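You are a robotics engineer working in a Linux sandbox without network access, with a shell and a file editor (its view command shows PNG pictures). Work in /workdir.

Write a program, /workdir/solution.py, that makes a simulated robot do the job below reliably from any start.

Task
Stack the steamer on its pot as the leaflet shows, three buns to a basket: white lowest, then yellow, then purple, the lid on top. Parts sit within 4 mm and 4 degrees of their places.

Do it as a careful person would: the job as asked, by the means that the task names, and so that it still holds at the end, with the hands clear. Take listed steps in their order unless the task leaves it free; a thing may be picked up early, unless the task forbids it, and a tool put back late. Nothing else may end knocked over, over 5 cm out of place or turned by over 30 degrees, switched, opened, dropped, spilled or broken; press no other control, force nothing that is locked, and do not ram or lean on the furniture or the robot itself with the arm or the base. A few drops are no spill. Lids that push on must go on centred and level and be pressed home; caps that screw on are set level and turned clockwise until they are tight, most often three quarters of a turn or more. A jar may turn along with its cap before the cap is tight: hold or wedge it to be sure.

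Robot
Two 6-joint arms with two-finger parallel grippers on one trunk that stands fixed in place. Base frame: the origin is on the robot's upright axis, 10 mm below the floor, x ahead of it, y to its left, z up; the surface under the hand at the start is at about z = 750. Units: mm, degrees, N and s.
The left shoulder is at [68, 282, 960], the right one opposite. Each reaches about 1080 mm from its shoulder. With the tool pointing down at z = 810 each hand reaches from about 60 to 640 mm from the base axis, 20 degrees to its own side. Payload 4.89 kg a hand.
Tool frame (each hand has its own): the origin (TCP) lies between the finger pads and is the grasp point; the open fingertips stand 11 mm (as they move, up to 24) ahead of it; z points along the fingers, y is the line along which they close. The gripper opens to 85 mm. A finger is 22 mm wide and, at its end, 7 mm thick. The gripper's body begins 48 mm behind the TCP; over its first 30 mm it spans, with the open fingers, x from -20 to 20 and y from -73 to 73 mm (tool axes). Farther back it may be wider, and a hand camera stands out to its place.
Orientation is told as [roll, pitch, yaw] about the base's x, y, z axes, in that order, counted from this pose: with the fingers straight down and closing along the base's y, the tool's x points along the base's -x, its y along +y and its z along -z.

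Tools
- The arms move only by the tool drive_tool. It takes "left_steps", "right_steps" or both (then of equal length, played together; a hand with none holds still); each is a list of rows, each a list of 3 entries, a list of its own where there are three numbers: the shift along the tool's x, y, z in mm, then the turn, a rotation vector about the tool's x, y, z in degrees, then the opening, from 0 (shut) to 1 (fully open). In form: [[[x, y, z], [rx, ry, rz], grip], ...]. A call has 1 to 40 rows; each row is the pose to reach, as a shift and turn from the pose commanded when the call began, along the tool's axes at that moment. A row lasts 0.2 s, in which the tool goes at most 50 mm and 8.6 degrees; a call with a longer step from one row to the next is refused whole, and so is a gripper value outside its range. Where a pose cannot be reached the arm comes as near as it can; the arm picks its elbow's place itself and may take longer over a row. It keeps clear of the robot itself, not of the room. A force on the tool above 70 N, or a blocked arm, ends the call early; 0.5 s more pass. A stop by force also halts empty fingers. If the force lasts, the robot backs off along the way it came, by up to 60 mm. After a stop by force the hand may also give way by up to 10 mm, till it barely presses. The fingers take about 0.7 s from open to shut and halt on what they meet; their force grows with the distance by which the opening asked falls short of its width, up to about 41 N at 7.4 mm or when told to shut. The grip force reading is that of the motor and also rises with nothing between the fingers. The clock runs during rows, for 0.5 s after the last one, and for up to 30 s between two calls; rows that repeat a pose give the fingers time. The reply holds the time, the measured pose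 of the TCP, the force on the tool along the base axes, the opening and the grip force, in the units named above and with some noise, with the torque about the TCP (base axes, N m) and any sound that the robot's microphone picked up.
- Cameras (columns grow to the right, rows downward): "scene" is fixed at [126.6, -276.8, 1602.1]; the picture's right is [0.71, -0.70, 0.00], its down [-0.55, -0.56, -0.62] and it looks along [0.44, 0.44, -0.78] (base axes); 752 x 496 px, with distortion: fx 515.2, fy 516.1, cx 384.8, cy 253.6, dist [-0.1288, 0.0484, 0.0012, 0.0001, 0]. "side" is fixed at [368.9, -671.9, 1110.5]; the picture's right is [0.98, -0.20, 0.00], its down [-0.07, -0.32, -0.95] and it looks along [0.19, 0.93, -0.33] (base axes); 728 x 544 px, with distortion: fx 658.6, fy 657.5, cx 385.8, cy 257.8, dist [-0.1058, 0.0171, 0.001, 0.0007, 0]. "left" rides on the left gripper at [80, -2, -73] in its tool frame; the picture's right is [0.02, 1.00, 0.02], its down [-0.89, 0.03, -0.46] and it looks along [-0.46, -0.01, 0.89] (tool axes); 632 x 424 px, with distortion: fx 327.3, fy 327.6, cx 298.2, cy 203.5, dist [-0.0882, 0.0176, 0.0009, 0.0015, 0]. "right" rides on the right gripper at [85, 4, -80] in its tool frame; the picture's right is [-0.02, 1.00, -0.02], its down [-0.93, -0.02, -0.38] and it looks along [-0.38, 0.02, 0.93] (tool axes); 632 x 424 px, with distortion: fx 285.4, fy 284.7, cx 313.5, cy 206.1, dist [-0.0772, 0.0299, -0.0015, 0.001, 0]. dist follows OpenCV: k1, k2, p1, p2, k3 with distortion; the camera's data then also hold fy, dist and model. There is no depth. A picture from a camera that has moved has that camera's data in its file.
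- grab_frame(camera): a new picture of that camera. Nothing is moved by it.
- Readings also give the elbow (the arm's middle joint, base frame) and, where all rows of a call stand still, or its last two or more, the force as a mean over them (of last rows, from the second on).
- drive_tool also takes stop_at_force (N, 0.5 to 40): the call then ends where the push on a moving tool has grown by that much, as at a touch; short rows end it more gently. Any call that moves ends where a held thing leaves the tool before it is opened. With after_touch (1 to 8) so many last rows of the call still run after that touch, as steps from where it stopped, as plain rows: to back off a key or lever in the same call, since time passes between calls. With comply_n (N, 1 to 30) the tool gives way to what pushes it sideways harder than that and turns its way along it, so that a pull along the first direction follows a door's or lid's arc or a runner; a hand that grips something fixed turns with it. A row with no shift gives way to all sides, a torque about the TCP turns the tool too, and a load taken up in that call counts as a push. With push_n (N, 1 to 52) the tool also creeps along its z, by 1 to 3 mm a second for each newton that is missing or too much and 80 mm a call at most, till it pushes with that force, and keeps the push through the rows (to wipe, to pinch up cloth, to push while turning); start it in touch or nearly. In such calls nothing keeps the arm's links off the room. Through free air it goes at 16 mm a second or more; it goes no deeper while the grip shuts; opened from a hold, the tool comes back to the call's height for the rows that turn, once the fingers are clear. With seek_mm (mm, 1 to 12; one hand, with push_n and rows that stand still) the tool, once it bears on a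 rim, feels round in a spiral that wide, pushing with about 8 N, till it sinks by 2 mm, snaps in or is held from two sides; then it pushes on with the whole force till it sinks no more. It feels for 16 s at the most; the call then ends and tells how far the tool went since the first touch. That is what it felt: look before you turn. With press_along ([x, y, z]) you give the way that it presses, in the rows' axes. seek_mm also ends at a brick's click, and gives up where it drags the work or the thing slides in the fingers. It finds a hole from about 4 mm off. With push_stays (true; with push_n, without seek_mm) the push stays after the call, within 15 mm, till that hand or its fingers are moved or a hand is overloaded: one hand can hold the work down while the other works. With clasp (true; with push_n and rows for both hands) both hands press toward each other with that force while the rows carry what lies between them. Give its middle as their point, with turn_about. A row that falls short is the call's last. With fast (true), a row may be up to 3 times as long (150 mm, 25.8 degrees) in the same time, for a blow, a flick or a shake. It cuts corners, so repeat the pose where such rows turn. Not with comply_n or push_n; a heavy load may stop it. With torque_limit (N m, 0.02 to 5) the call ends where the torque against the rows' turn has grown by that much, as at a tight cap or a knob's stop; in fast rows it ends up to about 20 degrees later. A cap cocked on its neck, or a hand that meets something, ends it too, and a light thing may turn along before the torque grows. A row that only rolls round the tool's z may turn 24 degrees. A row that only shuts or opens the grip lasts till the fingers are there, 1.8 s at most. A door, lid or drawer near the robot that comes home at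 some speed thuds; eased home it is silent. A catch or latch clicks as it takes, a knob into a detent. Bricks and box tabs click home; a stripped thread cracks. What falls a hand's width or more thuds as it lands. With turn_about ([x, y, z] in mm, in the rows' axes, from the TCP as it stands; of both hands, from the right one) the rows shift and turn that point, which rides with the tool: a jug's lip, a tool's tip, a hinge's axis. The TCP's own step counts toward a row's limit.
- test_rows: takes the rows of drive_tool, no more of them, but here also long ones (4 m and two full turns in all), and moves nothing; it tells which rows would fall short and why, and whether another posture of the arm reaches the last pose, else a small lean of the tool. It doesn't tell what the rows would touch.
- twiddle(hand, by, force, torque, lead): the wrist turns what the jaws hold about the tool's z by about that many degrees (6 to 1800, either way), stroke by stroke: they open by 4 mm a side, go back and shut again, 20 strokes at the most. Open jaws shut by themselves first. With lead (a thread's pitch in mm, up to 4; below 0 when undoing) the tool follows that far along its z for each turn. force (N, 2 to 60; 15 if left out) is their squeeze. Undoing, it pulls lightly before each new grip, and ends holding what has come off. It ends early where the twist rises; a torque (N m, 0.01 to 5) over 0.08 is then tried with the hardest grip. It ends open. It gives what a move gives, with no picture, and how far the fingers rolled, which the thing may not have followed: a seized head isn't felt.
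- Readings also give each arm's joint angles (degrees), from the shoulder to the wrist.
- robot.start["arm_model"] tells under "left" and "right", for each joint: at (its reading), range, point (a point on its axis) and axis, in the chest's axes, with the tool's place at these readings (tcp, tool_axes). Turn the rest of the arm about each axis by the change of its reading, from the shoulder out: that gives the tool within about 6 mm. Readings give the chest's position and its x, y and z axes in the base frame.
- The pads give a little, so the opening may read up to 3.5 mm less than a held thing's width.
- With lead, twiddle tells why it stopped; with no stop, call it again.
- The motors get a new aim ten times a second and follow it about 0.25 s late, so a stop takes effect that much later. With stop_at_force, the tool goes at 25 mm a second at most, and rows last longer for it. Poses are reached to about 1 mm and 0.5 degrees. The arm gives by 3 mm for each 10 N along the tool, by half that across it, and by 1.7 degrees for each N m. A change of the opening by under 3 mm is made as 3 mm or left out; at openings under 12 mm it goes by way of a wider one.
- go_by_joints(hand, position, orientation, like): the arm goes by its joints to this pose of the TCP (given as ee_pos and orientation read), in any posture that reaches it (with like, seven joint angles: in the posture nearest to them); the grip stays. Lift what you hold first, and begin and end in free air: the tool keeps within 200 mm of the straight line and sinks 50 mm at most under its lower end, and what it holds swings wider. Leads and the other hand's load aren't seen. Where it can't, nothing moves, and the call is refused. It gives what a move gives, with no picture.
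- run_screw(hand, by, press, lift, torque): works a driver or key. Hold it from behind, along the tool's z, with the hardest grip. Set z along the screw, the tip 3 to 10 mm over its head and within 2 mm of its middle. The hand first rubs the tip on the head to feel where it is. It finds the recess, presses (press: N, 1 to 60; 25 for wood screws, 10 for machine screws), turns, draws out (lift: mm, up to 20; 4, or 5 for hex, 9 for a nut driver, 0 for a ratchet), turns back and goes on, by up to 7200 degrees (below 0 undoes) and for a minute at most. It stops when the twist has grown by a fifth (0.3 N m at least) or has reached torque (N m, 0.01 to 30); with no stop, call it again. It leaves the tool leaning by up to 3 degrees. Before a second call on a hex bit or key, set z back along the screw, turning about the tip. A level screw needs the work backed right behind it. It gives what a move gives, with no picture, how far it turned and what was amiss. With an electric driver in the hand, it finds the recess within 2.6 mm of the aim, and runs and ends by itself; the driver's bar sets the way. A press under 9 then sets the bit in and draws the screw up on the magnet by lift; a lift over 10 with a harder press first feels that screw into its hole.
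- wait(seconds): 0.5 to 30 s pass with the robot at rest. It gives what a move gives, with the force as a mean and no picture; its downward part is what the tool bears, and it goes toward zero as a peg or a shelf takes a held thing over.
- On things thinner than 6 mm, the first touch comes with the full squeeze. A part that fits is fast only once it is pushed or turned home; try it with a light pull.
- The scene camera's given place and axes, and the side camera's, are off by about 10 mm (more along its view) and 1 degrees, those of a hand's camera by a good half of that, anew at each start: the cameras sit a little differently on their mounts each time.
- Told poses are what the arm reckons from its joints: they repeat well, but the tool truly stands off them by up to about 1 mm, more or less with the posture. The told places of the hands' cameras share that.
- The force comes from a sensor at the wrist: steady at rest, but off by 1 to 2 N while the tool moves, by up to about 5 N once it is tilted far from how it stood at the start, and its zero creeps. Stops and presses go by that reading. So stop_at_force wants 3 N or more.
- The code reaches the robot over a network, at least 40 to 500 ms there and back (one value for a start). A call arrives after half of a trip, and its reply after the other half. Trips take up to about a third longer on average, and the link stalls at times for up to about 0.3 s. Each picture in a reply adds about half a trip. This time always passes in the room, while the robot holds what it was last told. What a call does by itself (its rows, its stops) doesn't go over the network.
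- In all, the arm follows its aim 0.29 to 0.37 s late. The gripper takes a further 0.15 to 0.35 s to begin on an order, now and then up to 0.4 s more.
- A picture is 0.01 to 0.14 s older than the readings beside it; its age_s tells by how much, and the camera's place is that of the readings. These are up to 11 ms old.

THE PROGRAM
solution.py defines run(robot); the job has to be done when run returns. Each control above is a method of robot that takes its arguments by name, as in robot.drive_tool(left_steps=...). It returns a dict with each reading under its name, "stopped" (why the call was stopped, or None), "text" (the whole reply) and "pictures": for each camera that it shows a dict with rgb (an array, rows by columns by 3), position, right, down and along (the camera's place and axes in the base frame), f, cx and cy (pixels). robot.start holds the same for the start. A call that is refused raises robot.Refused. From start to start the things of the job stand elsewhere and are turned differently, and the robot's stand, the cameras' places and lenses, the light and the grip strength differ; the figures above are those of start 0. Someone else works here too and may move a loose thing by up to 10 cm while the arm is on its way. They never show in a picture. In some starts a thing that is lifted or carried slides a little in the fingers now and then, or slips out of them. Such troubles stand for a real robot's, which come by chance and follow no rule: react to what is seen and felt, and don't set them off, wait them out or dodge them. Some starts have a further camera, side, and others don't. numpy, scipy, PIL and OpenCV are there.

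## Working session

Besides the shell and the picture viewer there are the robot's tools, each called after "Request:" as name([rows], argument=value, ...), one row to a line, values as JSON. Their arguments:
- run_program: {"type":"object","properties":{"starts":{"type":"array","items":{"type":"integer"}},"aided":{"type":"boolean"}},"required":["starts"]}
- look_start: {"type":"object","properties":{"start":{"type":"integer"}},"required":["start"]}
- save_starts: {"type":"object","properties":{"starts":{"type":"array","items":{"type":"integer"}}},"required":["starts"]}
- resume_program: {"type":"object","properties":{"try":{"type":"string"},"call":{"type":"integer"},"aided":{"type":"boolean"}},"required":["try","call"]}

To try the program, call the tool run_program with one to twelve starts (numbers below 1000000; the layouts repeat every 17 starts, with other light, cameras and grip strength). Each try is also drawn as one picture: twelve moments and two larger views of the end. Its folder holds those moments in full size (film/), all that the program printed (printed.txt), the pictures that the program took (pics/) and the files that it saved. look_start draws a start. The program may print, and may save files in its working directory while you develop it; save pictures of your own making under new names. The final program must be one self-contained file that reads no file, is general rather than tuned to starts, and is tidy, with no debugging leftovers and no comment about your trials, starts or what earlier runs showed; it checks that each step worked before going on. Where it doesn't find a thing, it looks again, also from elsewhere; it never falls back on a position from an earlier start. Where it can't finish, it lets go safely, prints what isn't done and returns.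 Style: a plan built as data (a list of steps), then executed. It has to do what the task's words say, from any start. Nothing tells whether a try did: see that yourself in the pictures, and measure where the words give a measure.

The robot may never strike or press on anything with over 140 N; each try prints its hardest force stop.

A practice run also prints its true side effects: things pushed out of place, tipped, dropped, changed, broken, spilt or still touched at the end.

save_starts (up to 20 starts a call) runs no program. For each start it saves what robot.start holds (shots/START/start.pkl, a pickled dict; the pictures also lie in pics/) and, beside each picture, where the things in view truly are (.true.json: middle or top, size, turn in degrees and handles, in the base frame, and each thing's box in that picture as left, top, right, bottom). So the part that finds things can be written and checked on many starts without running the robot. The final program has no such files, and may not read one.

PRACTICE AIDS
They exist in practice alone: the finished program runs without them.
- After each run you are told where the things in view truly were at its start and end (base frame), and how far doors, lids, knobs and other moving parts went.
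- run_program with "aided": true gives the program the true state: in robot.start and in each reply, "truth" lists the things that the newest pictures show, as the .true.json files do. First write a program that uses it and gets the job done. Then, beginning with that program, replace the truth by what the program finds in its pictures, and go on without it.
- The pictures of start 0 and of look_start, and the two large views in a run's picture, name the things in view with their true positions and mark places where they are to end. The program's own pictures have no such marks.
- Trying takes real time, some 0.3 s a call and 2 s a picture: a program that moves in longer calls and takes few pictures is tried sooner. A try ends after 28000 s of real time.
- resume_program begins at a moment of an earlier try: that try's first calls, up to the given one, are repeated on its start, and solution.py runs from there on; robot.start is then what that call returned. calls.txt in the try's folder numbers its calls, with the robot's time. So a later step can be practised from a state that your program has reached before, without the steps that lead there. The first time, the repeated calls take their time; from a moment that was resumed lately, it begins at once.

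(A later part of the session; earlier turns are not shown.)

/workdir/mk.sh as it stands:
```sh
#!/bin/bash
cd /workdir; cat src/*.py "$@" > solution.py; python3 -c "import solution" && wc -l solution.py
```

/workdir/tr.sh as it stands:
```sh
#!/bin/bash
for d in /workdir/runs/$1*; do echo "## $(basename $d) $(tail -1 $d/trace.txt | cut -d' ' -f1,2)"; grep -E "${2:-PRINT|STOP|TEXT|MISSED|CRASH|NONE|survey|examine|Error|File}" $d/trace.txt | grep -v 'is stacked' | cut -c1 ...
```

Request:
run_program(starts=[400,401,402,403,404,405,406,407,408,409])

```text
start 400: the program ran to its end; ended at 843 s after 409 calls; force stops 0; side effects: none; picture: runs/030_start400/film.png
truly, at the start (base frame, mm): steamer pot middle [773.0, 93.0, 780.0], turned -117.0 degrees; bamboo steamer basket middle [908.0, 448.0, 780.0], turned 87.0 degrees; frozen white bun middle [725.0, -94.0, 766.0], turned 121.0 degrees; frozen white bun middle [705.0, -185.0, 766.0], turned -152.0 degrees; frozen white bun middle [827.0, -187.0, 766.0], turned 6.0 degrees; bamboo steamer basket middle [719.0, 496.0, 777.0], turned 134.0 degrees; frozen yellow bun middle [685.0, -270.0, 766.0], turned -88.0 degrees; frozen yellow bun middle [653.0, -87.0, 766.0], turned 50.0 degrees; frozen yellow bun middle [840.0, -309.0, 758.0], turned -176.0 degrees; bamboo steamer basket middle [774.0, 284.0, 780.0], turned -14.0 degrees; frozen purple bun middle [598.0, -252.0, 766.0], turned -9.0 degrees; frozen purple bun middle [637.0, -140.0, 766.0], turned 120.0 degrees; frozen purple bun middle [890.0, -92.0, 758.0], turned -174.0 degrees; bamboo steamer lid middle [939.0, 271.0, 778.0], turned 12.0 degrees; tea towel middle [740.0, -430.0, 767.0], its own corners [[729.0, -350.0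, 744.0], [672.0, -414.0, 754.0], [780.0, -496.0, 766.0], [728.0, -482.0, 812.0]], 15% lying open; green bun board middle [724.0, -172.0, 747.0], turned -104.0 degrees
truly, at the end (base frame, mm): steamer pot middle [773.0, 93.0, 780.0], turned -117.0 degrees; bamboo steamer basket middle [773.0, 92.0, 889.0], turned 63.0 degrees; frozen white bun middle [743.0, 108.0, 839.0], turned 5.0 degrees; frozen white bun middle [804.0, 112.0, 839.0], turned -6.0 degrees; frozen white bun middle [776.0, 58.0, 839.0], turned 98.0 degrees; bamboo steamer basket middle [773.0, 92.0, 939.0], turned 63.0 degrees; frozen yellow bun middle [775.0, 57.0, 889.0], turned -85.0 degrees; frozen yellow bun middle [741.0, 109.0, 889.0], turned 104.0 degrees; frozen yellow bun middle [801.0, 112.0, 889.0], turned -130.0 degrees; bamboo steamer basket middle [773.0, 92.0, 839.0], turned -117.0 degrees; frozen purple bun middle [775.0, 57.0, 939.0], turned 40.0 degrees; frozen purple bun middle [742.0, 108.0, 939.0], turned -162.0 degrees; frozen purple bun middle [802.0, 111.0, 939.0], turned -159.0 degrees; bamboo steamer lid middle [774.0, 92.0, 987.0], turned 9.0 degrees; green bun board middle [724.0, -172.0, 747.0], turned -104.0 degrees; bun steamer leaflet middle [1034.0, -106.0, 876.0], turned -105.0 degrees
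The steamer is stacked.

start 401: the program ran to its end; ended at 1013 s after 486 calls; force stops 0; side effects: none; picture: runs/030_start401/film.png
truly, at the start (base frame, mm): steamer pot middle [636.0, 125.0, 786.0], turned -90.0 degrees; bamboo steamer basket middle [773.0, 541.0, 785.0], turned -148.0 degrees; frozen white bun middle [438.0, -48.0, 763.0], turned -82.0 degrees; frozen white bun middle [740.0, -68.0, 771.0], turned -92.0 degrees; frozen white bun middle [522.0, -154.0, 771.0], turned 23.0 degrees; bamboo steamer basket middle [509.0, 542.0, 783.0], turned 105.0 degrees; frozen yellow bun middle [507.0, -101.0, 771.0], turned -63.0 degrees; frozen yellow bun middle [682.0, -223.0, 771.0], turned -1.0 degrees; frozen yellow bun middle [612.0, -167.0, 771.0], turned -115.0 degrees; bamboo steamer basket middle [799.0, 329.0, 785.0], turned -15.0 degrees; frozen purple bun middle [662.0, -17.0, 771.0], turned -10.0 degrees; frozen purple bun middle [503.0, -249.0, 768.0], turned -161.0 degrees; frozen purple bun middle [711.0, -139.0, 771.0], turned 72.0 degrees; bamboo steamer lid middle [607.0, 336.0, 783.0], turned -122.0 degrees; green bun board middle [620.0, -117.0, 751.0], turned -97.0 degrees; green basket board middle [696.0, 418.0, 751.0], turned -85.0 degrees
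truly, at the end (base frame, mm): steamer pot middle [636.0, 125.0, 786.0], turned -90.0 degrees; bamboo steamer basket middle [636.0, 126.0, 953.0], turned -90.0 degrees; frozen white bun middle [599.0, 125.0, 848.0], turned -112.0 degrees; frozen white bun middle [655.0, 156.0, 848.0], turned 134.0 degrees; frozen white bun middle [654.0, 94.0, 848.0], turned 68.0 degrees; bamboo steamer basket middle [636.0, 125.0, 901.0], turned 90.0 degrees; frozen yellow bun middle [654.0, 157.0, 901.0], turned 163.0 degrees; frozen yellow bun middle [654.0, 93.0, 901.0], turned 119.0 degrees; frozen yellow bun middle [598.0, 125.0, 901.0], turned -132.0 degrees; bamboo steamer basket middle [636.0, 125.0, 848.0], turned -89.0 degrees; frozen purple bun middle [654.0, 157.0, 953.0], turned -109.0 degrees; frozen purple bun middle [601.0, 127.0, 953.0], turned 158.0 degrees; frozen purple bun middle [654.0, 94.0, 953.0], turned -47.0 degrees; bamboo steamer lid middle [634.0, 124.0, 1004.0], turned -108.0 degrees; bun steamer leaflet middle [911.0, -2.0, 879.0], turned -97.0 degrees; green bun board middle [621.0, -117.0, 751.0], turned -97.0 degrees
purple bun in basket 3: the right hand was stopped: stopped in row 4 (right hand): the held thing left the tool; the commanded pose is now the measured one
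The steamer is stacked.

start 402: the program ran to its end; ended at 980 s after 484 calls; force stops 0; side effects: none; picture: runs/030_start402/film.png
truly, at the start (base frame, mm): steamer pot middle [611.0, 294.0, 767.0], turned -96.0 degrees; bamboo steamer basket middle [550.0, 458.0, 767.0], turned 118.0 degrees; frozen white bun middle [516.0, 81.0, 746.0], turned -137.0 degrees; frozen white bun middle [741.0, -49.0, 755.0], turned -75.0 degrees; frozen white bun middle [790.0, 45.0, 755.0], turned -4.0 degrees; bamboo steamer basket middle [450.0, 660.0, 766.0], turned 105.0 degrees; frozen yellow bun middle [663.0, -7.0, 755.0], turned 167.0 degrees; frozen yellow bun middle [664.0, 171.0, 755.0], turned -157.0 degrees; frozen yellow bun middle [596.0, -11.0, 755.0], turned 51.0 degrees; bamboo steamer basket middle [712.0, 479.0, 767.0], turned 136.0 degrees; frozen purple bun middle [578.0, -67.0, 755.0], turned 28.0 degrees; frozen purple bun middle [701.0, 127.0, 755.0], turned 168.0 degrees; frozen purple bun middle [761.0, 106.0, 755.0], turned 128.0 degrees; bamboo steamer lid middle [727.0, 662.0, 765.0], turned -104.0 degrees; green bun board middle [671.0, 53.0, 736.0], turned -86.0 degrees; green basket board middle [630.0, 578.0, 735.0], turned -87.0 degrees
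truly, at the end (base frame, mm): steamer pot middle [614.0, 300.0, 767.0], turned -100.0 degrees; bamboo steamer basket middle [615.0, 301.0, 824.0], turned 80.0 degrees; frozen white bun middle [635.0, 327.0, 824.0], turned -116.0 degrees; frozen white bun middle [626.0, 270.0, 824.0], turned 3.0 degrees; frozen white bun middle [582.0, 305.0, 824.0], turned -44.0 degrees; bamboo steamer basket middle [616.0, 302.0, 920.0], turned 80.0 degrees; frozen yellow bun middle [627.0, 270.0, 872.0], turned -62.0 degrees; frozen yellow bun middle [585.0, 306.0, 872.0], turned -76.0 degrees; frozen yellow bun middle [637.0, 327.0, 872.0], turned -161.0 degrees; bamboo steamer basket middle [615.0, 302.0, 872.0], turned 80.0 degrees; frozen purple bun middle [583.0, 308.0, 920.0], turned 48.0 degrees; frozen purple bun middle [638.0, 327.0, 920.0], turned -171.0 degrees; frozen purple bun middle [628.0, 271.0, 920.0], turned -122.0 degrees; bamboo steamer lid middle [616.0, 301.0, 966.0], turned -136.0 degrees; tea towel middle [759.0, -179.0, 756.0], its own corners [[724.0, -107.0, 732.0], [690.0, -185.0, 743.0], [819.0, -229.0, 754.0], [766.0, -233.0, 800.0]], 15% lying open; green bun board middle [671.0, 53.0, 736.0], turned -86.0 degrees
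yellow bun in basket 2: the left hand was stopped: stopped in row 22 (left hand): the held thing left the tool; the commanded pose is now the measured one
yellow bun in basket 2: the left hand fell short
The steamer is stacked.

start 403: the program ran to its end; ended at 789 s after 355 calls; force stops 0; side effects: none; picture: runs/030_start403/film.png
truly, at the start (base frame, mm): steamer pot middle [607.0, 204.0, 767.0], turned -82.0 degrees; bamboo steamer basket middle [692.0, 606.0, 766.0], turned 116.0 degrees; frozen white bun middle [538.0, 95.0, 751.0], turned 178.0 degrees; frozen white bun middle [589.0, 27.0, 753.0], turned 54.0 degrees; frozen white bun middle [694.0, -49.0, 753.0], turned -12.0 degrees; bamboo steamer basket middle [551.0, 381.0, 766.0], turned -100.0 degrees; frozen yellow bun middle [670.0, -97.0, 753.0], turned -60.0 degrees; frozen yellow bun middle [513.0, -149.0, 753.0], turned -94.0 degrees; frozen yellow bun middle [736.0, -145.0, 753.0], turned 1.0 degrees; bamboo steamer basket middle [749.0, 414.0, 766.0], turned -10.0 degrees; frozen purple bun middle [486.0, -26.0, 753.0], turned -121.0 degrees; frozen purple bun middle [586.0, -44.0, 753.0], turned -9.0 degrees; frozen purple bun middle [726.0, 45.0, 753.0], turned 85.0 degrees; bamboo steamer lid middle [516.0, 589.0, 764.0], turned -78.0 degrees; green bun board middle [610.0, -47.0, 735.0], turned -92.0 degrees; tea towel middle [672.0, -286.0, 755.0], its own corners [[645.0, -211.0, 732.0], [603.0, -285.0, 742.0], [726.0, -343.0, 753.0], [673.0, -340.0, 800.0]], 15% lying open
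truly, at the end (base frame, mm): steamer pot middle [607.0, 204.0, 767.0], turned -82.0 degrees; bamboo steamer basket middle [608.0, 204.0, 922.0], turned 98.0 degrees; frozen white bun middle [620.0, 235.0, 824.0], turned -124.0 degrees; frozen white bun middle [574.0, 199.0, 824.0], turned 33.0 degrees; frozen white bun middle [628.0, 178.0, 824.0], turned 71.0 degrees; bamboo steamer basket middle [607.0, 204.0, 824.0], turned -82.0 degrees; frozen yellow bun middle [621.0, 236.0, 873.0], turned -7.0 degrees; frozen yellow bun middle [575.0, 199.0, 873.0], turned -40.0 degrees; frozen yellow bun middle [630.0, 178.0, 873.0], turned 143.0 degrees; bamboo steamer basket middle [609.0, 204.0, 873.0], turned -82.0 degrees; frozen purple bun middle [629.0, 179.0, 922.0], turned -23.0 degrees; frozen purple bun middle [575.0, 199.0, 922.0], turned 29.0 degrees; frozen purple bun middle [621.0, 236.0, 922.0], turned 124.0 degrees; bamboo steamer lid middle [608.0, 203.0, 969.0], turned -82.0 degrees; green bun board middle [610.0, -47.0, 735.0], turned -92.0 degrees; bun steamer leaflet middle [887.0, 80.0, 863.0], turned -91.0 degrees
The steamer is stacked.

start 404: the program ran to its end; ended at 786 s after 372 calls; force stops 0; side effects: none; picture: runs/030_start404/film.png
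truly, at the start (base frame, mm): steamer pot middle [616.0, 98.0, 779.0], turned -105.0 degrees; bamboo steamer basket middle [620.0, 283.0, 777.0], turned 148.0 degrees; frozen white bun middle [636.0, -141.0, 763.0], turned -6.0 degrees; frozen white bun middle [702.0, -263.0, 763.0], turned -111.0 degrees; frozen white bun middle [526.0, -240.0, 763.0], turned 137.0 degrees; bamboo steamer basket middle [639.0, 488.0, 777.0], turned 10.0 degrees; frozen yellow bun middle [523.0, -126.0, 763.0], turned 25.0 degrees; frozen yellow bun middle [695.0, -45.0, 763.0], turned 98.0 degrees; frozen yellow bun middle [609.0, -207.0, 763.0], turned -19.0 degrees; bamboo steamer basket middle [801.0, 274.0, 777.0], turned -30.0 degrees; frozen purple bun middle [608.0, -23.0, 763.0], turned 51.0 degrees; frozen purple bun middle [545.0, -31.0, 763.0], turned 102.0 degrees; frozen purple bun middle [691.0, -177.0, 763.0], turned -12.0 degrees; bamboo steamer lid middle [836.0, 462.0, 775.0], turned -100.0 degrees; tea towel middle [645.0, -390.0, 764.0], its own corners [[629.0, -311.0, 740.0], [576.0, -379.0, 751.0], [690.0, -454.0, 762.0], [638.0, -444.0, 808.0]], 15% lying open; green basket board middle [726.0, 385.0, 743.0], turned -100.0 degrees
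truly, at the end (base frame, mm): steamer pot middle [616.0, 98.0, 779.0], turned -105.0 degrees; bamboo steamer basket middle [616.0, 99.0, 840.0], turned 75.0 degrees; frozen white bun middle [641.0, 124.0, 840.0], turned -51.0 degrees; frozen white bun middle [626.0, 64.0, 840.0], turned -5.0 degrees; frozen white bun middle [581.0, 109.0, 840.0], turned 62.0 degrees; bamboo steamer basket middle [617.0, 97.0, 945.0], turned -105.0 degrees; frozen yellow bun middle [580.0, 107.0, 893.0], turned -4.0 degrees; frozen yellow bun middle [641.0, 123.0, 893.0], turned 128.0 degrees; frozen yellow bun middle [625.0, 63.0, 893.0], turned 12.0 degrees; bamboo steamer basket middle [616.0, 98.0, 893.0], turned -105.0 degrees; frozen purple bun middle [643.0, 124.0, 945.0], turned 51.0 degrees; frozen purple bun middle [582.0, 108.0, 945.0], turned 132.0 degrees; frozen purple bun middle [626.0, 63.0, 945.0], turned 78.0 degrees; bamboo steamer lid middle [617.0, 98.0, 996.0], turned -123.0 degrees; green bun board middle [619.0, -144.0, 743.0], turned -100.0 degrees; bun steamer leaflet middle [917.0, -50.0, 872.0], turned -101.0 degrees
The steamer is stacked.

start 405: the program ran to its end; ended at 864 s after 421 calls; force stops 0; side effects: none; picture: runs/030_start405/film.png
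truly, at the start (base frame, mm): steamer pot middle [727.0, 154.0, 776.0], turned -83.0 degrees; bamboo steamer basket middle [636.0, 562.0, 775.0], turned 25.0 degrees; frozen white bun middle [733.0, -174.0, 761.0], turned 62.0 degrees; frozen white bun middle [808.0, -70.0, 761.0], turned 92.0 degrees; frozen white bun middle [670.0, -152.0, 761.0], turned -109.0 degrees; bamboo steamer basket middle [894.0, 627.0, 775.0], turned 23.0 degrees; frozen yellow bun middle [669.0, -95.0, 761.0], turned 54.0 degrees; frozen yellow bun middle [734.0, -106.0, 761.0], turned 8.0 degrees; frozen yellow bun middle [869.0, -182.0, 761.0], turned -141.0 degrees; bamboo steamer basket middle [888.0, 356.0, 775.0], turned -25.0 degrees; frozen purple bun middle [745.0, 15.0, 761.0], turned -130.0 degrees; frozen purple bun middle [692.0, -41.0, 761.0], turned -39.0 degrees; frozen purple bun middle [894.0, 37.0, 753.0], turned -126.0 degrees; bamboo steamer lid middle [694.0, 380.0, 773.0], turned -114.0 degrees; green bun board middle [759.0, -89.0, 740.0], turned -90.0 degrees; tea towel middle [802.0, -322.0, 761.0], its own corners [[778.0, -245.0, 737.0], [732.0, -318.0, 748.0], [853.0, -381.0, 759.0], [800.0, -376.0, 805.0]], 15% lying open
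truly, at the end (base frame, mm): steamer pot middle [727.0, 154.0, 776.0], turned -83.0 degrees; bamboo steamer basket middle [727.0, 154.0, 893.0], turned -84.0 degrees; frozen white bun middle [689.0, 149.0, 839.0], turned 98.0 degrees; frozen white bun middle [749.0, 124.0, 839.0], turned 144.0 degrees; frozen white bun middle [742.0, 188.0, 839.0], turned 62.0 degrees; bamboo steamer basket middle [727.0, 154.0, 946.0], turned 97.0 degrees; frozen yellow bun middle [742.0, 187.0, 893.0], turned -89.0 degrees; frozen yellow bun middle [690.0, 149.0, 893.0], turned -31.0 degrees; frozen yellow bun middle [749.0, 124.0, 893.0], turned -105.0 degrees; bamboo steamer basket middle [727.0, 154.0, 839.0], turned -83.0 degrees; frozen purple bun middle [691.0, 150.0, 946.0], turned -77.0 degrees; frozen purple bun middle [749.0, 125.0, 946.0], turned -166.0 degrees; frozen purple bun middle [742.0, 188.0, 946.0], turned -104.0 degrees; bamboo steamer lid middle [727.0, 153.0, 998.0], turned -83.0 degrees; green bun board middle [759.0, -89.0, 740.0], turned -90.0 degrees; bun steamer leaflet middle [1036.0, 48.0, 869.0], turned -94.0 degrees
white bun in basket 1: the fingers closed to 0 mm
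The steamer is stacked.

start 406: the program ran to its end; ended at 967 s after 438 calls; force stops 0; side effects: none; picture: runs/030_start406/film.png
truly, at the start (base frame, mm): steamer pot middle [762.0, 76.0, 782.0], turned -119.0 degrees; bamboo steamer basket middle [902.0, 419.0, 781.0], turned 1.0 degrees; frozen white bun middle [632.0, -124.0, 766.0], turned 1.0 degrees; frozen white bun middle [700.0, -63.0, 766.0], turned 108.0 degrees; frozen white bun middle [751.0, -215.0, 766.0], turned 64.0 degrees; bamboo steamer basket middle [1060.0, 354.0, 781.0], turned 10.0 degrees; frozen yellow bun middle [567.0, -59.0, 766.0], turned 3.0 degrees; frozen yellow bun middle [773.0, -68.0, 766.0], turned 60.0 degrees; frozen yellow bun middle [703.0, -255.0, 766.0], turned -148.0 degrees; bamboo steamer basket middle [984.0, 190.0, 781.0], turned -149.0 degrees; frozen purple bun middle [722.0, -120.0, 766.0], turned 100.0 degrees; frozen purple bun middle [616.0, -43.0, 766.0], turned -28.0 degrees; frozen purple bun middle [646.0, -241.0, 766.0], turned 113.0 degrees; bamboo steamer lid middle [821.0, 262.0, 779.0], turned -113.0 degrees; tea towel middle [585.0, -381.0, 766.0], its own corners [[603.0, -302.0, 742.0], [527.0, -342.0, 753.0], [599.0, -457.0, 764.0], [556.0, -426.0, 810.0]], 15% lying open; green bun board middle [661.0, -136.0, 746.0], turned -121.0 degrees
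truly, at the end (base frame, mm): steamer pot middle [762.0, 77.0, 782.0], turned -119.0 degrees; bamboo steamer basket middle [762.0, 76.0, 898.0], turned 60.0 degrees; frozen white bun middle [730.0, 95.0, 845.0], turned -44.0 degrees; frozen white bun middle [794.0, 97.0, 845.0], turned 64.0 degrees; frozen white bun middle [762.0, 40.0, 845.0], turned 155.0 degrees; bamboo steamer basket middle [762.0, 76.0, 952.0], turned 60.0 degrees; frozen yellow bun middle [730.0, 94.0, 898.0], turned -50.0 degrees; frozen yellow bun middle [794.0, 94.0, 898.0], turned 46.0 degrees; frozen yellow bun middle [762.0, 39.0, 898.0], turned -70.0 degrees; bamboo steamer basket middle [762.0, 77.0, 845.0], turned -119.0 degrees; frozen purple bun middle [704.0, -103.0, 766.0], turned -154.0 degrees; frozen purple bun middle [793.0, 95.0, 952.0], turned -25.0 degrees; frozen purple bun middle [730.0, 95.0, 952.0], turned -37.0 degrees; bamboo steamer lid middle [821.0, 262.0, 779.0], turned -113.0 degrees; green bun board middle [661.0, -136.0, 746.0], turned -121.0 degrees; bun steamer leaflet middle [974.0, -180.0, 874.0], turned -125.0 degrees
yellow bun in basket 2: the fingers closed to 0 mm
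purple bun in basket 3: the left hand was stopped: stopped in row 18 (left hand): the held thing left the tool; the commanded pose is now the measured one
purple bun in basket 3: the right hand was stopped: stopped in row 6 (right hand): the arm was blocked (arm near the robot's body); the commanded pose is now the measured one
purple bun in basket 3: the right hand fell short
purple bun in basket 3: the right hand fell short
purple bun in basket 3: the right hand fell short
purple bun in basket 3: the right hand fell short
purple bun in basket 3: the right hand fell short
purple bun in basket 3: the right hand fell short
purple bun in basket 3: the right hand fell short
purple bun in basket 3: the right hand fell short
clearing the hands: the right hand fell short
Not done: purple bun in basket 3, lid on tier 4

start 407: the program ran to its end; ended at 749 s after 379 calls; force stops 0; side effects: none; picture: runs/030_start407/film.png
truly, at the start (base frame, mm): steamer pot middle [676.0, 65.0, 785.0], turned -91.0 degrees; bamboo steamer basket middle [660.0, 241.0, 784.0], turned 87.0 degrees; frozen white bun middle [625.0, -81.0, 769.0], turned 173.0 degrees; frozen white bun middle [714.0, -285.0, 769.0], turned 73.0 degrees; frozen white bun middle [716.0, -93.0, 769.0], turned 12.0 degrees; bamboo steamer basket middle [707.0, 423.0, 784.0], turned -22.0 degrees; frozen yellow bun middle [529.0, -161.0, 761.0], turned -136.0 degrees; frozen yellow bun middle [582.0, -255.0, 769.0], turned -83.0 degrees; frozen yellow bun middle [642.0, -184.0, 769.0], turned -10.0 degrees; bamboo steamer basket middle [849.0, 221.0, 784.0], turned -33.0 degrees; frozen purple bun middle [734.0, -196.0, 769.0], turned -26.0 degrees; frozen purple bun middle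 [641.0, -254.0, 769.0], turned 40.0 degrees; frozen purple bun middle [807.0, -103.0, 769.0], turned -39.0 degrees; bamboo steamer lid middle [889.0, 398.0, 782.0], turned -103.0 degrees; green bun board middle [672.0, -186.0, 748.0], turned -100.0 degrees; tea towel middle [674.0, -443.0, 768.0], its own corners [[660.0, -364.0, 745.0], [605.0, -430.0, 755.0], [716.0, -509.0, 767.0], [664.0, -497.0, 813.0]], 15% lying open
truly, at the end (base frame, mm): steamer pot middle [676.0, 65.0, 785.0], turned -91.0 degrees; bamboo steamer basket middle [677.0, 66.0, 850.0], turned 89.0 degrees; frozen white bun middle [697.0, 100.0, 850.0], turned -142.0 degrees; frozen white bun middle [696.0, 33.0, 850.0], turned -168.0 degrees; frozen white bun middle [639.0, 67.0, 850.0], turned -4.0 degrees; bamboo steamer basket middle [676.0, 66.0, 961.0], turned -90.0 degrees; frozen yellow bun middle [639.0, 67.0, 906.0], turned -152.0 degrees; frozen yellow bun middle [695.0, 34.0, 906.0], turned 21.0 degrees; frozen yellow bun middle [696.0, 99.0, 906.0], turned -131.0 degrees; bamboo steamer basket middle [677.0, 66.0, 906.0], turned -91.0 degrees; frozen purple bun middle [638.0, 67.0, 961.0], turned -43.0 degrees; frozen purple bun middle [695.0, 34.0, 961.0], turned 160.0 degrees; frozen purple bun middle [695.0, 99.0, 961.0], turned 5.0 degrees; bamboo steamer lid middle [676.0, 67.0, 1015.0], turned -126.0 degrees; bun steamer leaflet middle [957.0, -109.0, 877.0], turned -103.0 degrees; green bun board middle [672.0, -186.0, 748.0], turned -100.0 degrees
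purple bun in basket 3: the fingers closed to 0 mm
The steamer is stacked.

start 408: the program ran to its end; ended at 928 s after 450 calls; force stops 0; side effects: none; picture: runs/030_start408/film.png
truly, at the start (base frame, mm): steamer pot middle [571.0, 146.0, 787.0], turned -108.0 degrees; bamboo steamer basket middle [742.0, 553.0, 787.0], turned 101.0 degrees; frozen white bun middle [602.0, -69.0, 772.0], turned -79.0 degrees; frozen white bun middle [609.0, -171.0, 772.0], turned -3.0 degrees; frozen white bun middle [582.0, 22.0, 772.0], turned 179.0 degrees; bamboo steamer basket middle [485.0, 524.0, 786.0], turned -159.0 degrees; frozen yellow bun middle [485.0, -63.0, 768.0], turned -52.0 degrees; frozen yellow bun middle [701.0, -79.0, 772.0], turned 97.0 degrees; frozen yellow bun middle [695.0, -176.0, 772.0], turned -27.0 degrees; bamboo steamer basket middle [734.0, 367.0, 787.0], turned 15.0 degrees; frozen purple bun middle [483.0, -202.0, 765.0], turned -72.0 degrees; frozen purple bun middle [529.0, 19.0, 772.0], turned 35.0 degrees; frozen purple bun middle [711.0, 21.0, 772.0], turned -91.0 degrees; bamboo steamer lid middle [554.0, 364.0, 785.0], turned -143.0 degrees; green bun board middle [619.0, -77.0, 754.0], turned -97.0 degrees; tea towel middle [664.0, -332.0, 774.0], its own corners [[639.0, -256.0, 751.0], [594.0, -329.0, 761.0], [715.0, -391.0, 773.0], [662.0, -386.0, 819.0]], 15% lying open
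truly, at the end (base frame, mm): steamer pot middle [571.0, 146.0, 787.0], turned -108.0 degrees; bamboo steamer basket middle [570.0, 146.0, 943.0], turned 72.0 degrees; frozen white bun middle [579.0, 114.0, 845.0], turned -35.0 degrees; frozen white bun middle [597.0, 170.0, 845.0], turned 130.0 degrees; frozen white bun middle [539.0, 157.0, 845.0], turned -49.0 degrees; bamboo steamer basket middle [571.0, 147.0, 894.0], turned -108.0 degrees; frozen yellow bun middle [596.0, 171.0, 894.0], turned 1.0 degrees; frozen yellow bun middle [539.0, 157.0, 894.0], turned 63.0 degrees; frozen yellow bun middle [577.0, 114.0, 894.0], turned 60.0 degrees; bamboo steamer basket middle [572.0, 147.0, 845.0], turned 72.0 degrees; frozen purple bun middle [538.0, 156.0, 943.0], turned -135.0 degrees; frozen purple bun middle [577.0, 113.0, 943.0], turned 167.0 degrees; frozen purple bun middle [596.0, 170.0, 943.0], turned -79.0 degrees; bamboo steamer lid middle [570.0, 145.0, 990.0], turned -144.0 degrees; bun steamer leaflet middle [864.0, 22.0, 883.0], turned -92.0 degrees; green bun board middle [619.0, -77.0, 754.0], turned -97.0 degrees
white bun in basket 1: the fingers closed to 0 mm
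purple bun in basket 3: the right hand was stopped: stopped in row 6 (right hand): the held thing left the tool; the commanded pose is now the measured one
The steamer is stacked.

start 409: the program ran to its end; ended at 862 s after 401 calls; force stops 0; side effects: none; picture: runs/030_start409/film.png
truly, at the start (base frame, mm): steamer pot middle [668.0, 146.0, 775.0], turned -96.0 degrees; bamboo steamer basket middle [823.0, 314.0, 774.0], turned 15.0 degrees; frozen white bun middle [566.0, -158.0, 761.0], turned -10.0 degrees; frozen white bun middle [663.0, -49.0, 761.0], turned -51.0 degrees; frozen white bun middle [799.0, -90.0, 761.0], turned 135.0 degrees; bamboo steamer basket middle [682.0, 525.0, 774.0], turned -13.0 degrees; frozen yellow bun middle [648.0, -198.0, 761.0], turned 129.0 degrees; frozen yellow bun middle [683.0, 2.0, 761.0], turned 30.0 degrees; frozen yellow bun middle [798.0, 5.0, 761.0], turned 145.0 degrees; bamboo steamer basket middle [865.0, 503.0, 774.0], turned 125.0 degrees; frozen purple bun middle [550.0, -41.0, 761.0], turned 108.0 degrees; frozen purple bun middle [606.0, 44.0, 761.0], turned -144.0 degrees; frozen purple bun middle [780.0, -173.0, 761.0], turned 156.0 degrees; bamboo steamer lid middle [641.0, 353.0, 772.0], turned -156.0 degrees; green bun board middle [672.0, -90.0, 741.0], turned -95.0 degrees; tea towel middle [704.0, -337.0, 762.0], its own corners [[686.0, -259.0, 738.0], [635.0, -328.0, 749.0], [750.0, -400.0, 760.0], [698.0, -391.0, 806.0]], 15% lying open
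truly, at the end (base frame, mm): steamer pot middle [668.0, 146.0, 775.0], turned -96.0 degrees; bamboo steamer basket middle [668.0, 146.0, 834.0], turned 84.0 degrees; frozen white bun middle [682.0, 114.0, 834.0], turned 10.0 degrees; frozen white bun middle [689.0, 174.0, 834.0], turned -86.0 degrees; frozen white bun middle [634.0, 149.0, 834.0], turned 23.0 degrees; bamboo steamer basket middle [667.0, 145.0, 885.0], turned -96.0 degrees; frozen yellow bun middle [682.0, 114.0, 885.0], turned 168.0 degrees; frozen yellow bun middle [687.0, 173.0, 885.0], turned -66.0 degrees; frozen yellow bun middle [632.0, 149.0, 885.0], turned -160.0 degrees; bamboo steamer basket middle [668.0, 145.0, 935.0], turned 84.0 degrees; frozen purple bun middle [688.0, 173.0, 935.0], turned -48.0 degrees; frozen purple bun middle [682.0, 113.0, 935.0], turned 60.0 degrees; frozen purple bun middle [633.0, 148.0, 935.0], turned 135.0 degrees; bamboo steamer lid middle [668.0, 145.0, 983.0], turned -150.0 degrees; bun steamer leaflet middle [967.0, 13.0, 870.0], turned -99.0 degrees; green bun board middle [672.0, -90.0, 741.0], turned -95.0 degrees
white bun in basket 1: the fingers met something on the way down
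The steamer is stacked.
```

```bash
cd /workdir && ls runs/030_start406 runs/030_start406/film; cat runs/030_start406/printed.txt | cut -c1-200 | head -20; sed -n '350,440p' runs/030_start406/calls.txt | cut -c1-220; ls runs/030_start406/pics | tail -30
```

```text
runs/030_start406:
calls.txt
film
film.png
pics
printed.txt
solution.py

runs/030_start406/film:
00_0s.png
01_45s.png
02_73s.png
03_125s.png
04_184s.png
05_229s.png
06_317s.png
07_396s.png
08_554s.png
09_772s.png
10_858s.png
11_967s.png
yellow bun in basket 2: the fingers closed to 0 mm
purple bun in basket 3: the left hand was stopped: stopped in row 18 (left hand): the held thing left the tool; the commanded pose is now the measured one
purple bun in basket 3: the right hand was stopped: stopped in row 6 (right hand): the arm was blocked (arm near the robot's body); the commanded pose is now the measured one
purple bun in basket 3: the right hand fell short
purple bun in basket 3: the right hand fell short
purple bun in basket 3: the right hand fell short
purple bun in basket 3: the right hand fell short
purple bun in basket 3: the right hand fell short
purple bun in basket 3: the right hand fell short
purple bun in basket 3: the right hand fell short
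purple bun in basket 3: the right hand fell short
clearing the hands: the right hand fell short
Not done: purple bun in basket 3, lid on tier 4
350 768.7 s drive_tool
351 769.0 s grab_frame
352 771.8 s drive_tool
353 772.0 s grab_frame
354 774.1 s drive_tool
355 774.4 s grab_frame
356 776.5 s drive_tool
357 776.7 s grab_frame
358 779.8 s drive_tool
359 780.1 s grab_frame
360 782.6 s drive_tool
361 782.9 s grab_frame
362 785.9 s drive_tool
363 788.2 s drive_tool
364 788.5 s grab_frame
365 791.4 s drive_tool
366 791.7 s grab_frame
367 793.8 s drive_tool
368 794.1 s grab_frame
369 796.2 s drive_tool
370 796.5 s grab_frame
371 805.9 s drive_tool
372 806.1 s grab_frame
373 808.9 s drive_tool
374 809.1 s grab_frame
375 812.6 s drive_tool
376 816.1 s drive_tool
377 816.4 s grab_frame
378 819.9 s drive_tool
379 820.2 s grab_frame
380 823.6 s drive_tool
381 824.0 s grab_frame
382 826.2 s drive_tool
383 826.5 s grab_frame
384 834.8 s drive_tool
385 835.1 s grab_frame
386 837.0 s drive_tool
387 840.0 s drive_tool
388 842.1 s drive_tool
389 844.5 s drive_tool
390 851.8 s drive_tool
391 855.0 s drive_tool
392 857.7 s drive_tool
393 859.6 s drive_tool
394 862.0 s drive_tool
395 869.8 s drive_tool
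396 870.1 s grab_frame
397 877.6 s drive_tool
398 877.9 s grab_frame
399 881.4 s drive_tool
400 881.7 s grab_frame
401 885.2 s drive_tool
402 885.5 s grab_frame
403 893.2 s drive_tool
404 898.0 s drive_tool
405 898.2 s grab_frame
406 900.1 s drive_tool
407 903.1 s drive_tool
408 905.2 s drive_tool
409 907.5 s drive_tool
410 916.6 s drive_tool
411 921.8 s drive_tool
412 924.9 s drive_tool
413 928.0 s drive_tool
414 930.0 s drive_tool
415 932.4 s drive_tool
416 934.7 s drive_tool
417 936.6 s drive_tool
418 938.2 s drive_tool
419 940.4 s drive_tool
420 941.9 s drive_tool
421 943.5 s drive_tool
422 944.9 s drive_tool
423 946.4 s drive_tool
424 947.5 s drive_tool
425 949.1 s drive_tool
426 950.2 s drive_tool
427 951.8 s drive_tool
428 952.9 s drive_tool
429 954.5 s drive_tool
430 955.7 s drive_tool
431 957.3 s drive_tool
432 958.4 s drive_tool
433 960.0 s drive_tool
434 961.1 s drive_tool
435 962.7 s drive_tool
436 963.9 s drive_tool
437 965.4 s drive_tool
438 966.6 s drive_tool
414_left.json
414_left.png
416_left.json
416_left.png
418_left.json
418_left.png
420_left.json
420_left.png
422_left.json
422_left.png
426_right.json
426_right.png
428_right.json
428_right.png
430_right.json
430_right.png
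432_right.json
432_right.png
434_right.json
434_right.png
446_right.json
446_right.png
448_right.json
448_right.png
450_right.json
450_right.png
452_right.json
452_right.png
455_right.json
455_right.png
```

View /workdir/runs/030_start406/film.png

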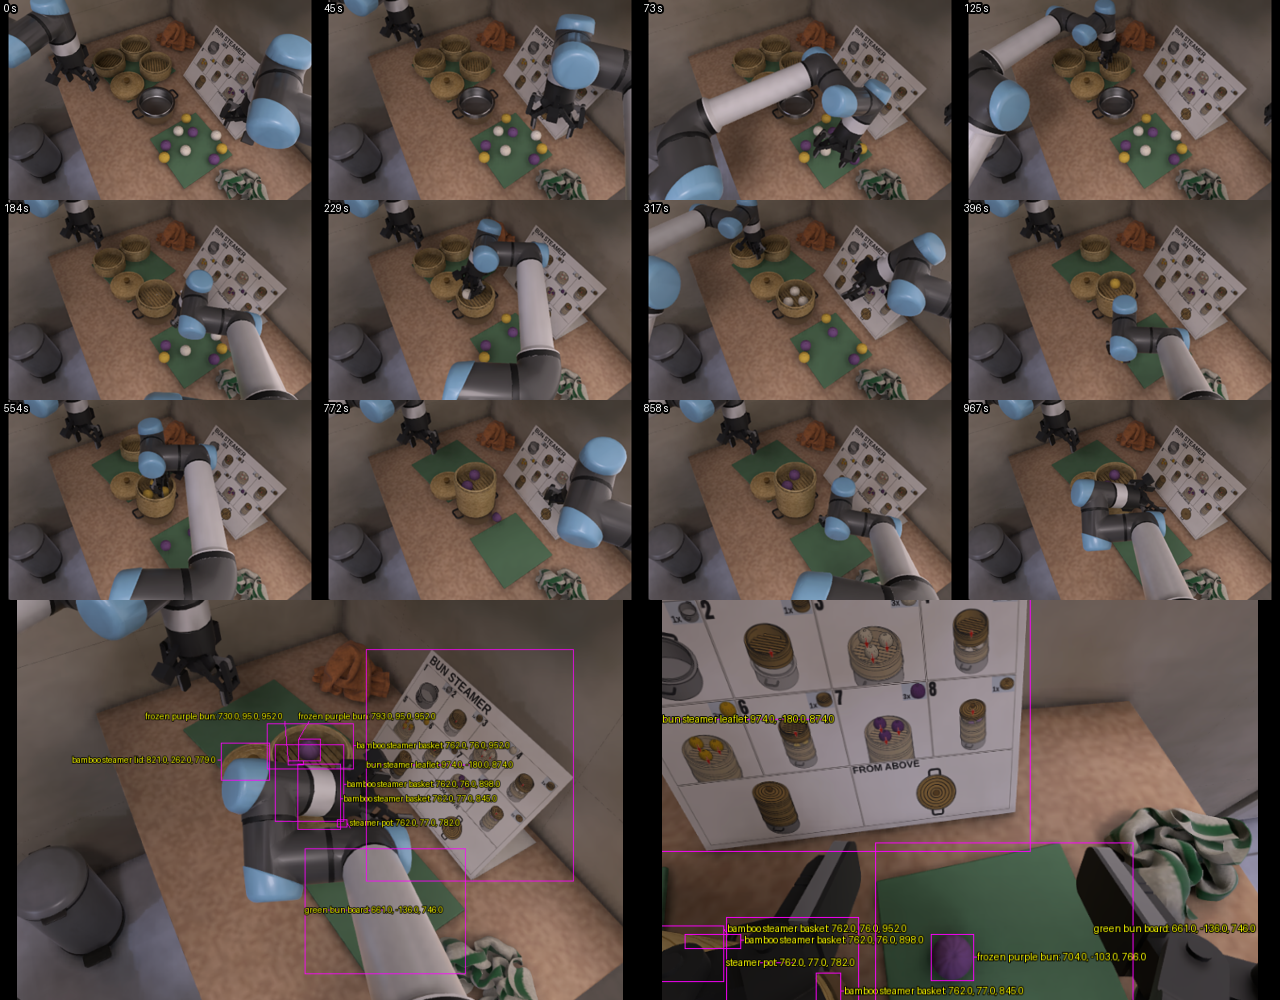

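```bash
cd /workdir && cp solution.py final_v1.py && ./mk.sh dev_trace.py
```

```text
1681 solution.py
```

Request:
run_program(starts=[406,402], aided=true)

```text
start 406: the program ran to its end; ended at 916 s after 408 calls; force stops 0; side effects: none; picture: runs/031_start406/film.png
truly, at the start (base frame, mm): steamer pot middle [762.0, 76.0, 782.0], turned -119.0 degrees; bamboo steamer basket middle [902.0, 419.0, 781.0], turned 1.0 degrees; frozen white bun middle [632.0, -124.0, 766.0], turned 1.0 degrees; frozen white bun middle [700.0, -63.0, 766.0], turned 108.0 degrees; frozen white bun middle [751.0, -215.0, 766.0], turned 64.0 degrees; bamboo steamer basket middle [1060.0, 354.0, 781.0], turned 10.0 degrees; frozen yellow bun middle [567.0, -59.0, 766.0], turned 3.0 degrees; frozen yellow bun middle [773.0, -68.0, 766.0], turned 60.0 degrees; frozen yellow bun middle [703.0, -255.0, 766.0], turned -148.0 degrees; bamboo steamer basket middle [984.0, 190.0, 781.0], turned -149.0 degrees; frozen purple bun middle [722.0, -120.0, 766.0], turned 100.0 degrees; frozen purple bun middle [616.0, -43.0, 766.0], turned -28.0 degrees; frozen purple bun middle [646.0, -241.0, 766.0], turned 113.0 degrees; bamboo steamer lid middle [821.0, 262.0, 779.0], turned -113.0 degrees; tea towel middle [585.0, -381.0, 766.0], its own corners [[603.0, -302.0, 742.0], [527.0, -342.0, 753.0], [599.0, -457.0, 764.0], [556.0, -426.0, 810.0]], 15% lying open; green bun board middle [661.0, -136.0, 746.0], turned -121.0 degrees
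truly, at the end (base frame, mm): steamer pot middle [762.0, 76.0, 782.0], turned -119.0 degrees; bamboo steamer basket middle [762.0, 76.0, 898.0], turned 60.0 degrees; frozen white bun middle [731.0, 95.0, 845.0], turned -44.0 degrees; frozen white bun middle [794.0, 96.0, 845.0], turned 69.0 degrees; frozen white bun middle [763.0, 39.0, 845.0], turned 154.0 degrees; bamboo steamer basket middle [763.0, 76.0, 952.0], turned 60.0 degrees; frozen yellow bun middle [729.0, 94.0, 898.0], turned -56.0 degrees; frozen yellow bun middle [795.0, 95.0, 898.0], turned 46.0 degrees; frozen yellow bun middle [763.0, 39.0, 898.0], turned -57.0 degrees; bamboo steamer basket middle [763.0, 76.0, 845.0], turned -119.0 degrees; frozen purple bun middle [717.0, -117.0, 766.0], turned 41.0 degrees; frozen purple bun middle [794.0, 96.0, 952.0], turned -27.0 degrees; frozen purple bun middle [730.0, 95.0, 952.0], turned -38.0 degrees; bamboo steamer lid middle [821.0, 262.0, 779.0], turned -113.0 degrees; green bun board middle [661.0, -136.0, 746.0], turned -121.0 degrees; bun steamer leaflet middle [974.0, -180.0, 874.0], turned -125.0 degrees

start 402: the program ran to its end; ended at 634 s after 318 calls; force stops 0; side effects: none; picture: runs/031_start402/film.png
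truly, at the start (base frame, mm): steamer pot middle [611.0, 294.0, 767.0], turned -96.0 degrees; bamboo steamer basket middle [550.0, 458.0, 767.0], turned 118.0 degrees; frozen white bun middle [516.0, 81.0, 746.0], turned -137.0 degrees; frozen white bun middle [741.0, -49.0, 755.0], turned -75.0 degrees; frozen white bun middle [790.0, 45.0, 755.0], turned -4.0 degrees; bamboo steamer basket middle [450.0, 660.0, 766.0], turned 105.0 degrees; frozen yellow bun middle [663.0, -7.0, 755.0], turned 167.0 degrees; frozen yellow bun middle [664.0, 171.0, 755.0], turned -157.0 degrees; frozen yellow bun middle [596.0, -11.0, 755.0], turned 51.0 degrees; bamboo steamer basket middle [712.0, 479.0, 767.0], turned 136.0 degrees; frozen purple bun middle [578.0, -67.0, 755.0], turned 28.0 degrees; frozen purple bun middle [701.0, 127.0, 755.0], turned 168.0 degrees; frozen purple bun middle [761.0, 106.0, 755.0], turned 128.0 degrees; bamboo steamer lid middle [727.0, 662.0, 765.0], turned -104.0 degrees; green bun board middle [671.0, 53.0, 736.0], turned -86.0 degrees; green basket board middle [630.0, 578.0, 735.0], turned -87.0 degrees
truly, at the end (base frame, mm): steamer pot middle [611.0, 294.0, 767.0], turned -96.0 degrees; bamboo steamer basket middle [611.0, 294.0, 824.0], turned 84.0 degrees; frozen white bun middle [630.0, 322.0, 824.0], turned -111.0 degrees; frozen white bun middle [624.0, 264.0, 824.0], turned 9.0 degrees; frozen white bun middle [577.0, 297.0, 824.0], turned -40.0 degrees; bamboo steamer basket middle [612.0, 295.0, 920.0], turned 84.0 degrees; frozen yellow bun middle [577.0, 297.0, 872.0], turned -169.0 degrees; frozen yellow bun middle [630.0, 321.0, 872.0], turned 166.0 degrees; frozen yellow bun middle [625.0, 265.0, 872.0], turned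 -119.0 degrees; bamboo steamer basket middle [611.0, 294.0, 872.0], turned 84.0 degrees; frozen purple bun middle [579.0, 298.0, 920.0], turned 51.0 degrees; frozen purple bun middle [632.0, 321.0, 920.0], turned -170.0 degrees; frozen purple bun middle [626.0, 264.0, 920.0], turned -118.0 degrees; bamboo steamer lid middle [611.0, 294.0, 966.0], turned -132.0 degrees; tea towel middle [759.0, -179.0, 756.0], its own corners [[724.0, -107.0, 732.0], [690.0, -185.0, 743.0], [819.0, -229.0, 754.0], [766.0, -233.0, 800.0]], 15% lying open; green bun board middle [671.0, 53.0, 736.0], turned -86.0 degrees
```

```bash
cd /workdir && ./tr.sh 031_start402 'PRINT|STOP|TEXT|MISSED|choose' 170 30; tail -62 runs/031_start406/trace.txt | cut -c1-260 | head -44
```

```text
## 031_start402 318 634s
58 100s choose [550. 458. 778.] left 32 [  0.  24. -47.] [  0.  24. -81.]
79 138s choose [515.  81. 742.] right 23 [  0. -20.  30.] [  0. -20.  54.]
99 178s choose [789.  44. 751.] left 24 [ 0. 20. 30.] [ 0. 20. -6.]
118 218s choose [740. -49. 751.] left 56 [ 0. 20. 30.] [ -0.  20. 114.]
136 258s choose [711. 479. 778.] left 21 [  0.  -0. -44.] [  0.   0. -96.]
157 298s choose [664. 171. 751.] right 23 [  0. -20.  90.] [  0. -20.  54.]
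177 335s choose [662.  -7. 751.] left 28 [ -0.  20. -30.] [ 0. 20. -6.]
196 378s choose [596. -11. 751.] left 57 [ -0.  20. -75.] [ -0.  20. 114.]
215 424s choose [449. 659. 776.] left 61 [-2. -5. 30.] [ 0. -0.  9.]
236 466s choose [700. 127. 751.] right 22 [  0. -20.  30.] [  0. -20.  54.]
256 505s choose [578. -67. 751.] left 33 [  0.  30. -30.] [ 0. 30. -6.]
275 547s choose [760. 106. 750.] left 54 [ 0. 20.  0.] [ -0.  20. 114.]
293 588s choose [727. 660. 776.] left 40 [ 0. -0. 34.] [ 0. -0.  9.]
335 725s examined purple [ 713. -170.  770.] 0.98 | err [-1.2 -0.9  0.2] tilt 157.0/160
335 725s choose [ 713. -170.  770.] right 150 [  0. -15.  90.] [-0. 30. 15.]
337 730s  again purple [ 0.1  0.9 -0.4] 0.95 | err [-1.2  0.  -0.2] tilt 157.0/160
337 730s approach [ 712.9 -169.4  769.6] | err [-1.2  0.  -0.2] tilt 157.0/160
339 735s feel False [ 0.8 -0.1  0.4] [-0.8  0.  -1. ]
340 737s grip 0.00 41.90 37.90 [0.  0.2 0. ]
343 748s feel False [ 0.1 -0.1 -0.1] [0.2 0.1 0. ]
344 751s feel True [-0.1 -0.3 28. ] [0.2 0.1 1. ]
345 753s grip 49.90 50.60 0.10 [ 0.  -0.1 -0.2]
346 756s ==  purple bun in basket 3 30
346 756s examine purple [ 723. -119.  771.] 0.98
354 778s examined purple [ 693. -136.  770.] 0.99 | err [-0.4 -0.7  0.5] tilt 158.0/160
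354 778s choose [ 693. -136.  770.] right 164 [   0.  -15. -135.] [ -0.  45. -75.]
357 794s  again purple [-0.6 -0.4 -0.4] 0.95 | err [-1.  -1.2  0.1] tilt 158.0/160
357 794s approach [ 692.8 -136.2  769.9] | err [-1.  -1.2  0.1] tilt 158.0/160
359 799s feel False [0.4 0.6 0.5] [-0.2  0.8  1.1]
360 801s grip 0.00 42.20 37.50 [ 0.  -0.1 -0.1]
363 813s feel False [-0.6 -0.  -0.1] [-0.2  0.   0.3]
364 816s feel True [-0.5 -0.  28. ] [-0.1  0.1  0.8]
365 818s grip 50.20 50.90 0.00 [-0.5  0.  -0.8]
366 820s ==  purple bun in basket 3 30
366 820s examine purple [ 722. -122.  771.] 0.99
374 840s examined purple [ 723. -116.  770.] 0.96 | err [-0.4 -0.3 -0.5] tilt 116.0/115
374 840s choose [ 723. -116.  770.] right 107 [  0. -15. -60.] [  0.  60. 135.]
376 848s  again purple [ 0.7 -0.8 -0.6] 0.95 | err [ 0.2 -1.1 -1.1] tilt 116.0/115
376 848s approach [ 723.3 -116.6  769.7] | err [ 0.2 -1.1 -1.1] tilt 116.0/115
378 853s feel False [0.1 0.4 0.8] [-0.6  1.   0.5]
379 855s grip 0.00 44.20 37.40 [ 0.   0.2 -0.2]
381 860s aside left [ 740.  350. 1061.] 151 21
384 877s feel False [-0.1 -0.   0. ] [-0.4  0.5 -0.1]
385 880s feel True [ 0.  -0.3 27.4] [0.3 0.2 1.3]
386 882s grip 52.20 51.80 0.10 [ 0.1 -0.1 -0.9]
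387 884s ==  purple bun in basket 3 30
387 884s examine purple [ 721. -119.  770.] 0.96
388 886s STOP stopped in row 7 (right hand): the arm was blocked (arm near the robot's body); the commanded pose is now the measured one
389 888s PRINT purple bun in basket 3: the right hand was stopped: stopped in row 7 (right hand): the arm was blocked (arm near the robot's body); the commanded pose is now the measured one
390 890s grip 85.00 85.10 0.00 [ 0.   0.1 -0.3]
392 894s grip 85.00 85.10 0.10 [-1.3 -0.5  0.8]
394 896s TEXT right hand out of reach, approached as far as the arm can: row 2 (row 2: the arm would meet the robot's body; short by 21.0 mm and 0.0 degrees)
394 896s PRINT purple bun in basket 3: the right hand fell short
395 898s grip 85.00 85.10 0.00 [0.  0.1 0.1]
396 899s TEXT right hand out of reach, approached as far as the arm can: row 1 (row 1: the arm would meet the robot's body; short by 8.0 mm and 0.0 degrees)
396 899s PRINT purple bun in basket 3: the right hand fell short
397 901s grip 85.00 85.10 0.10 [-0.1 -0.1  0. ]
```

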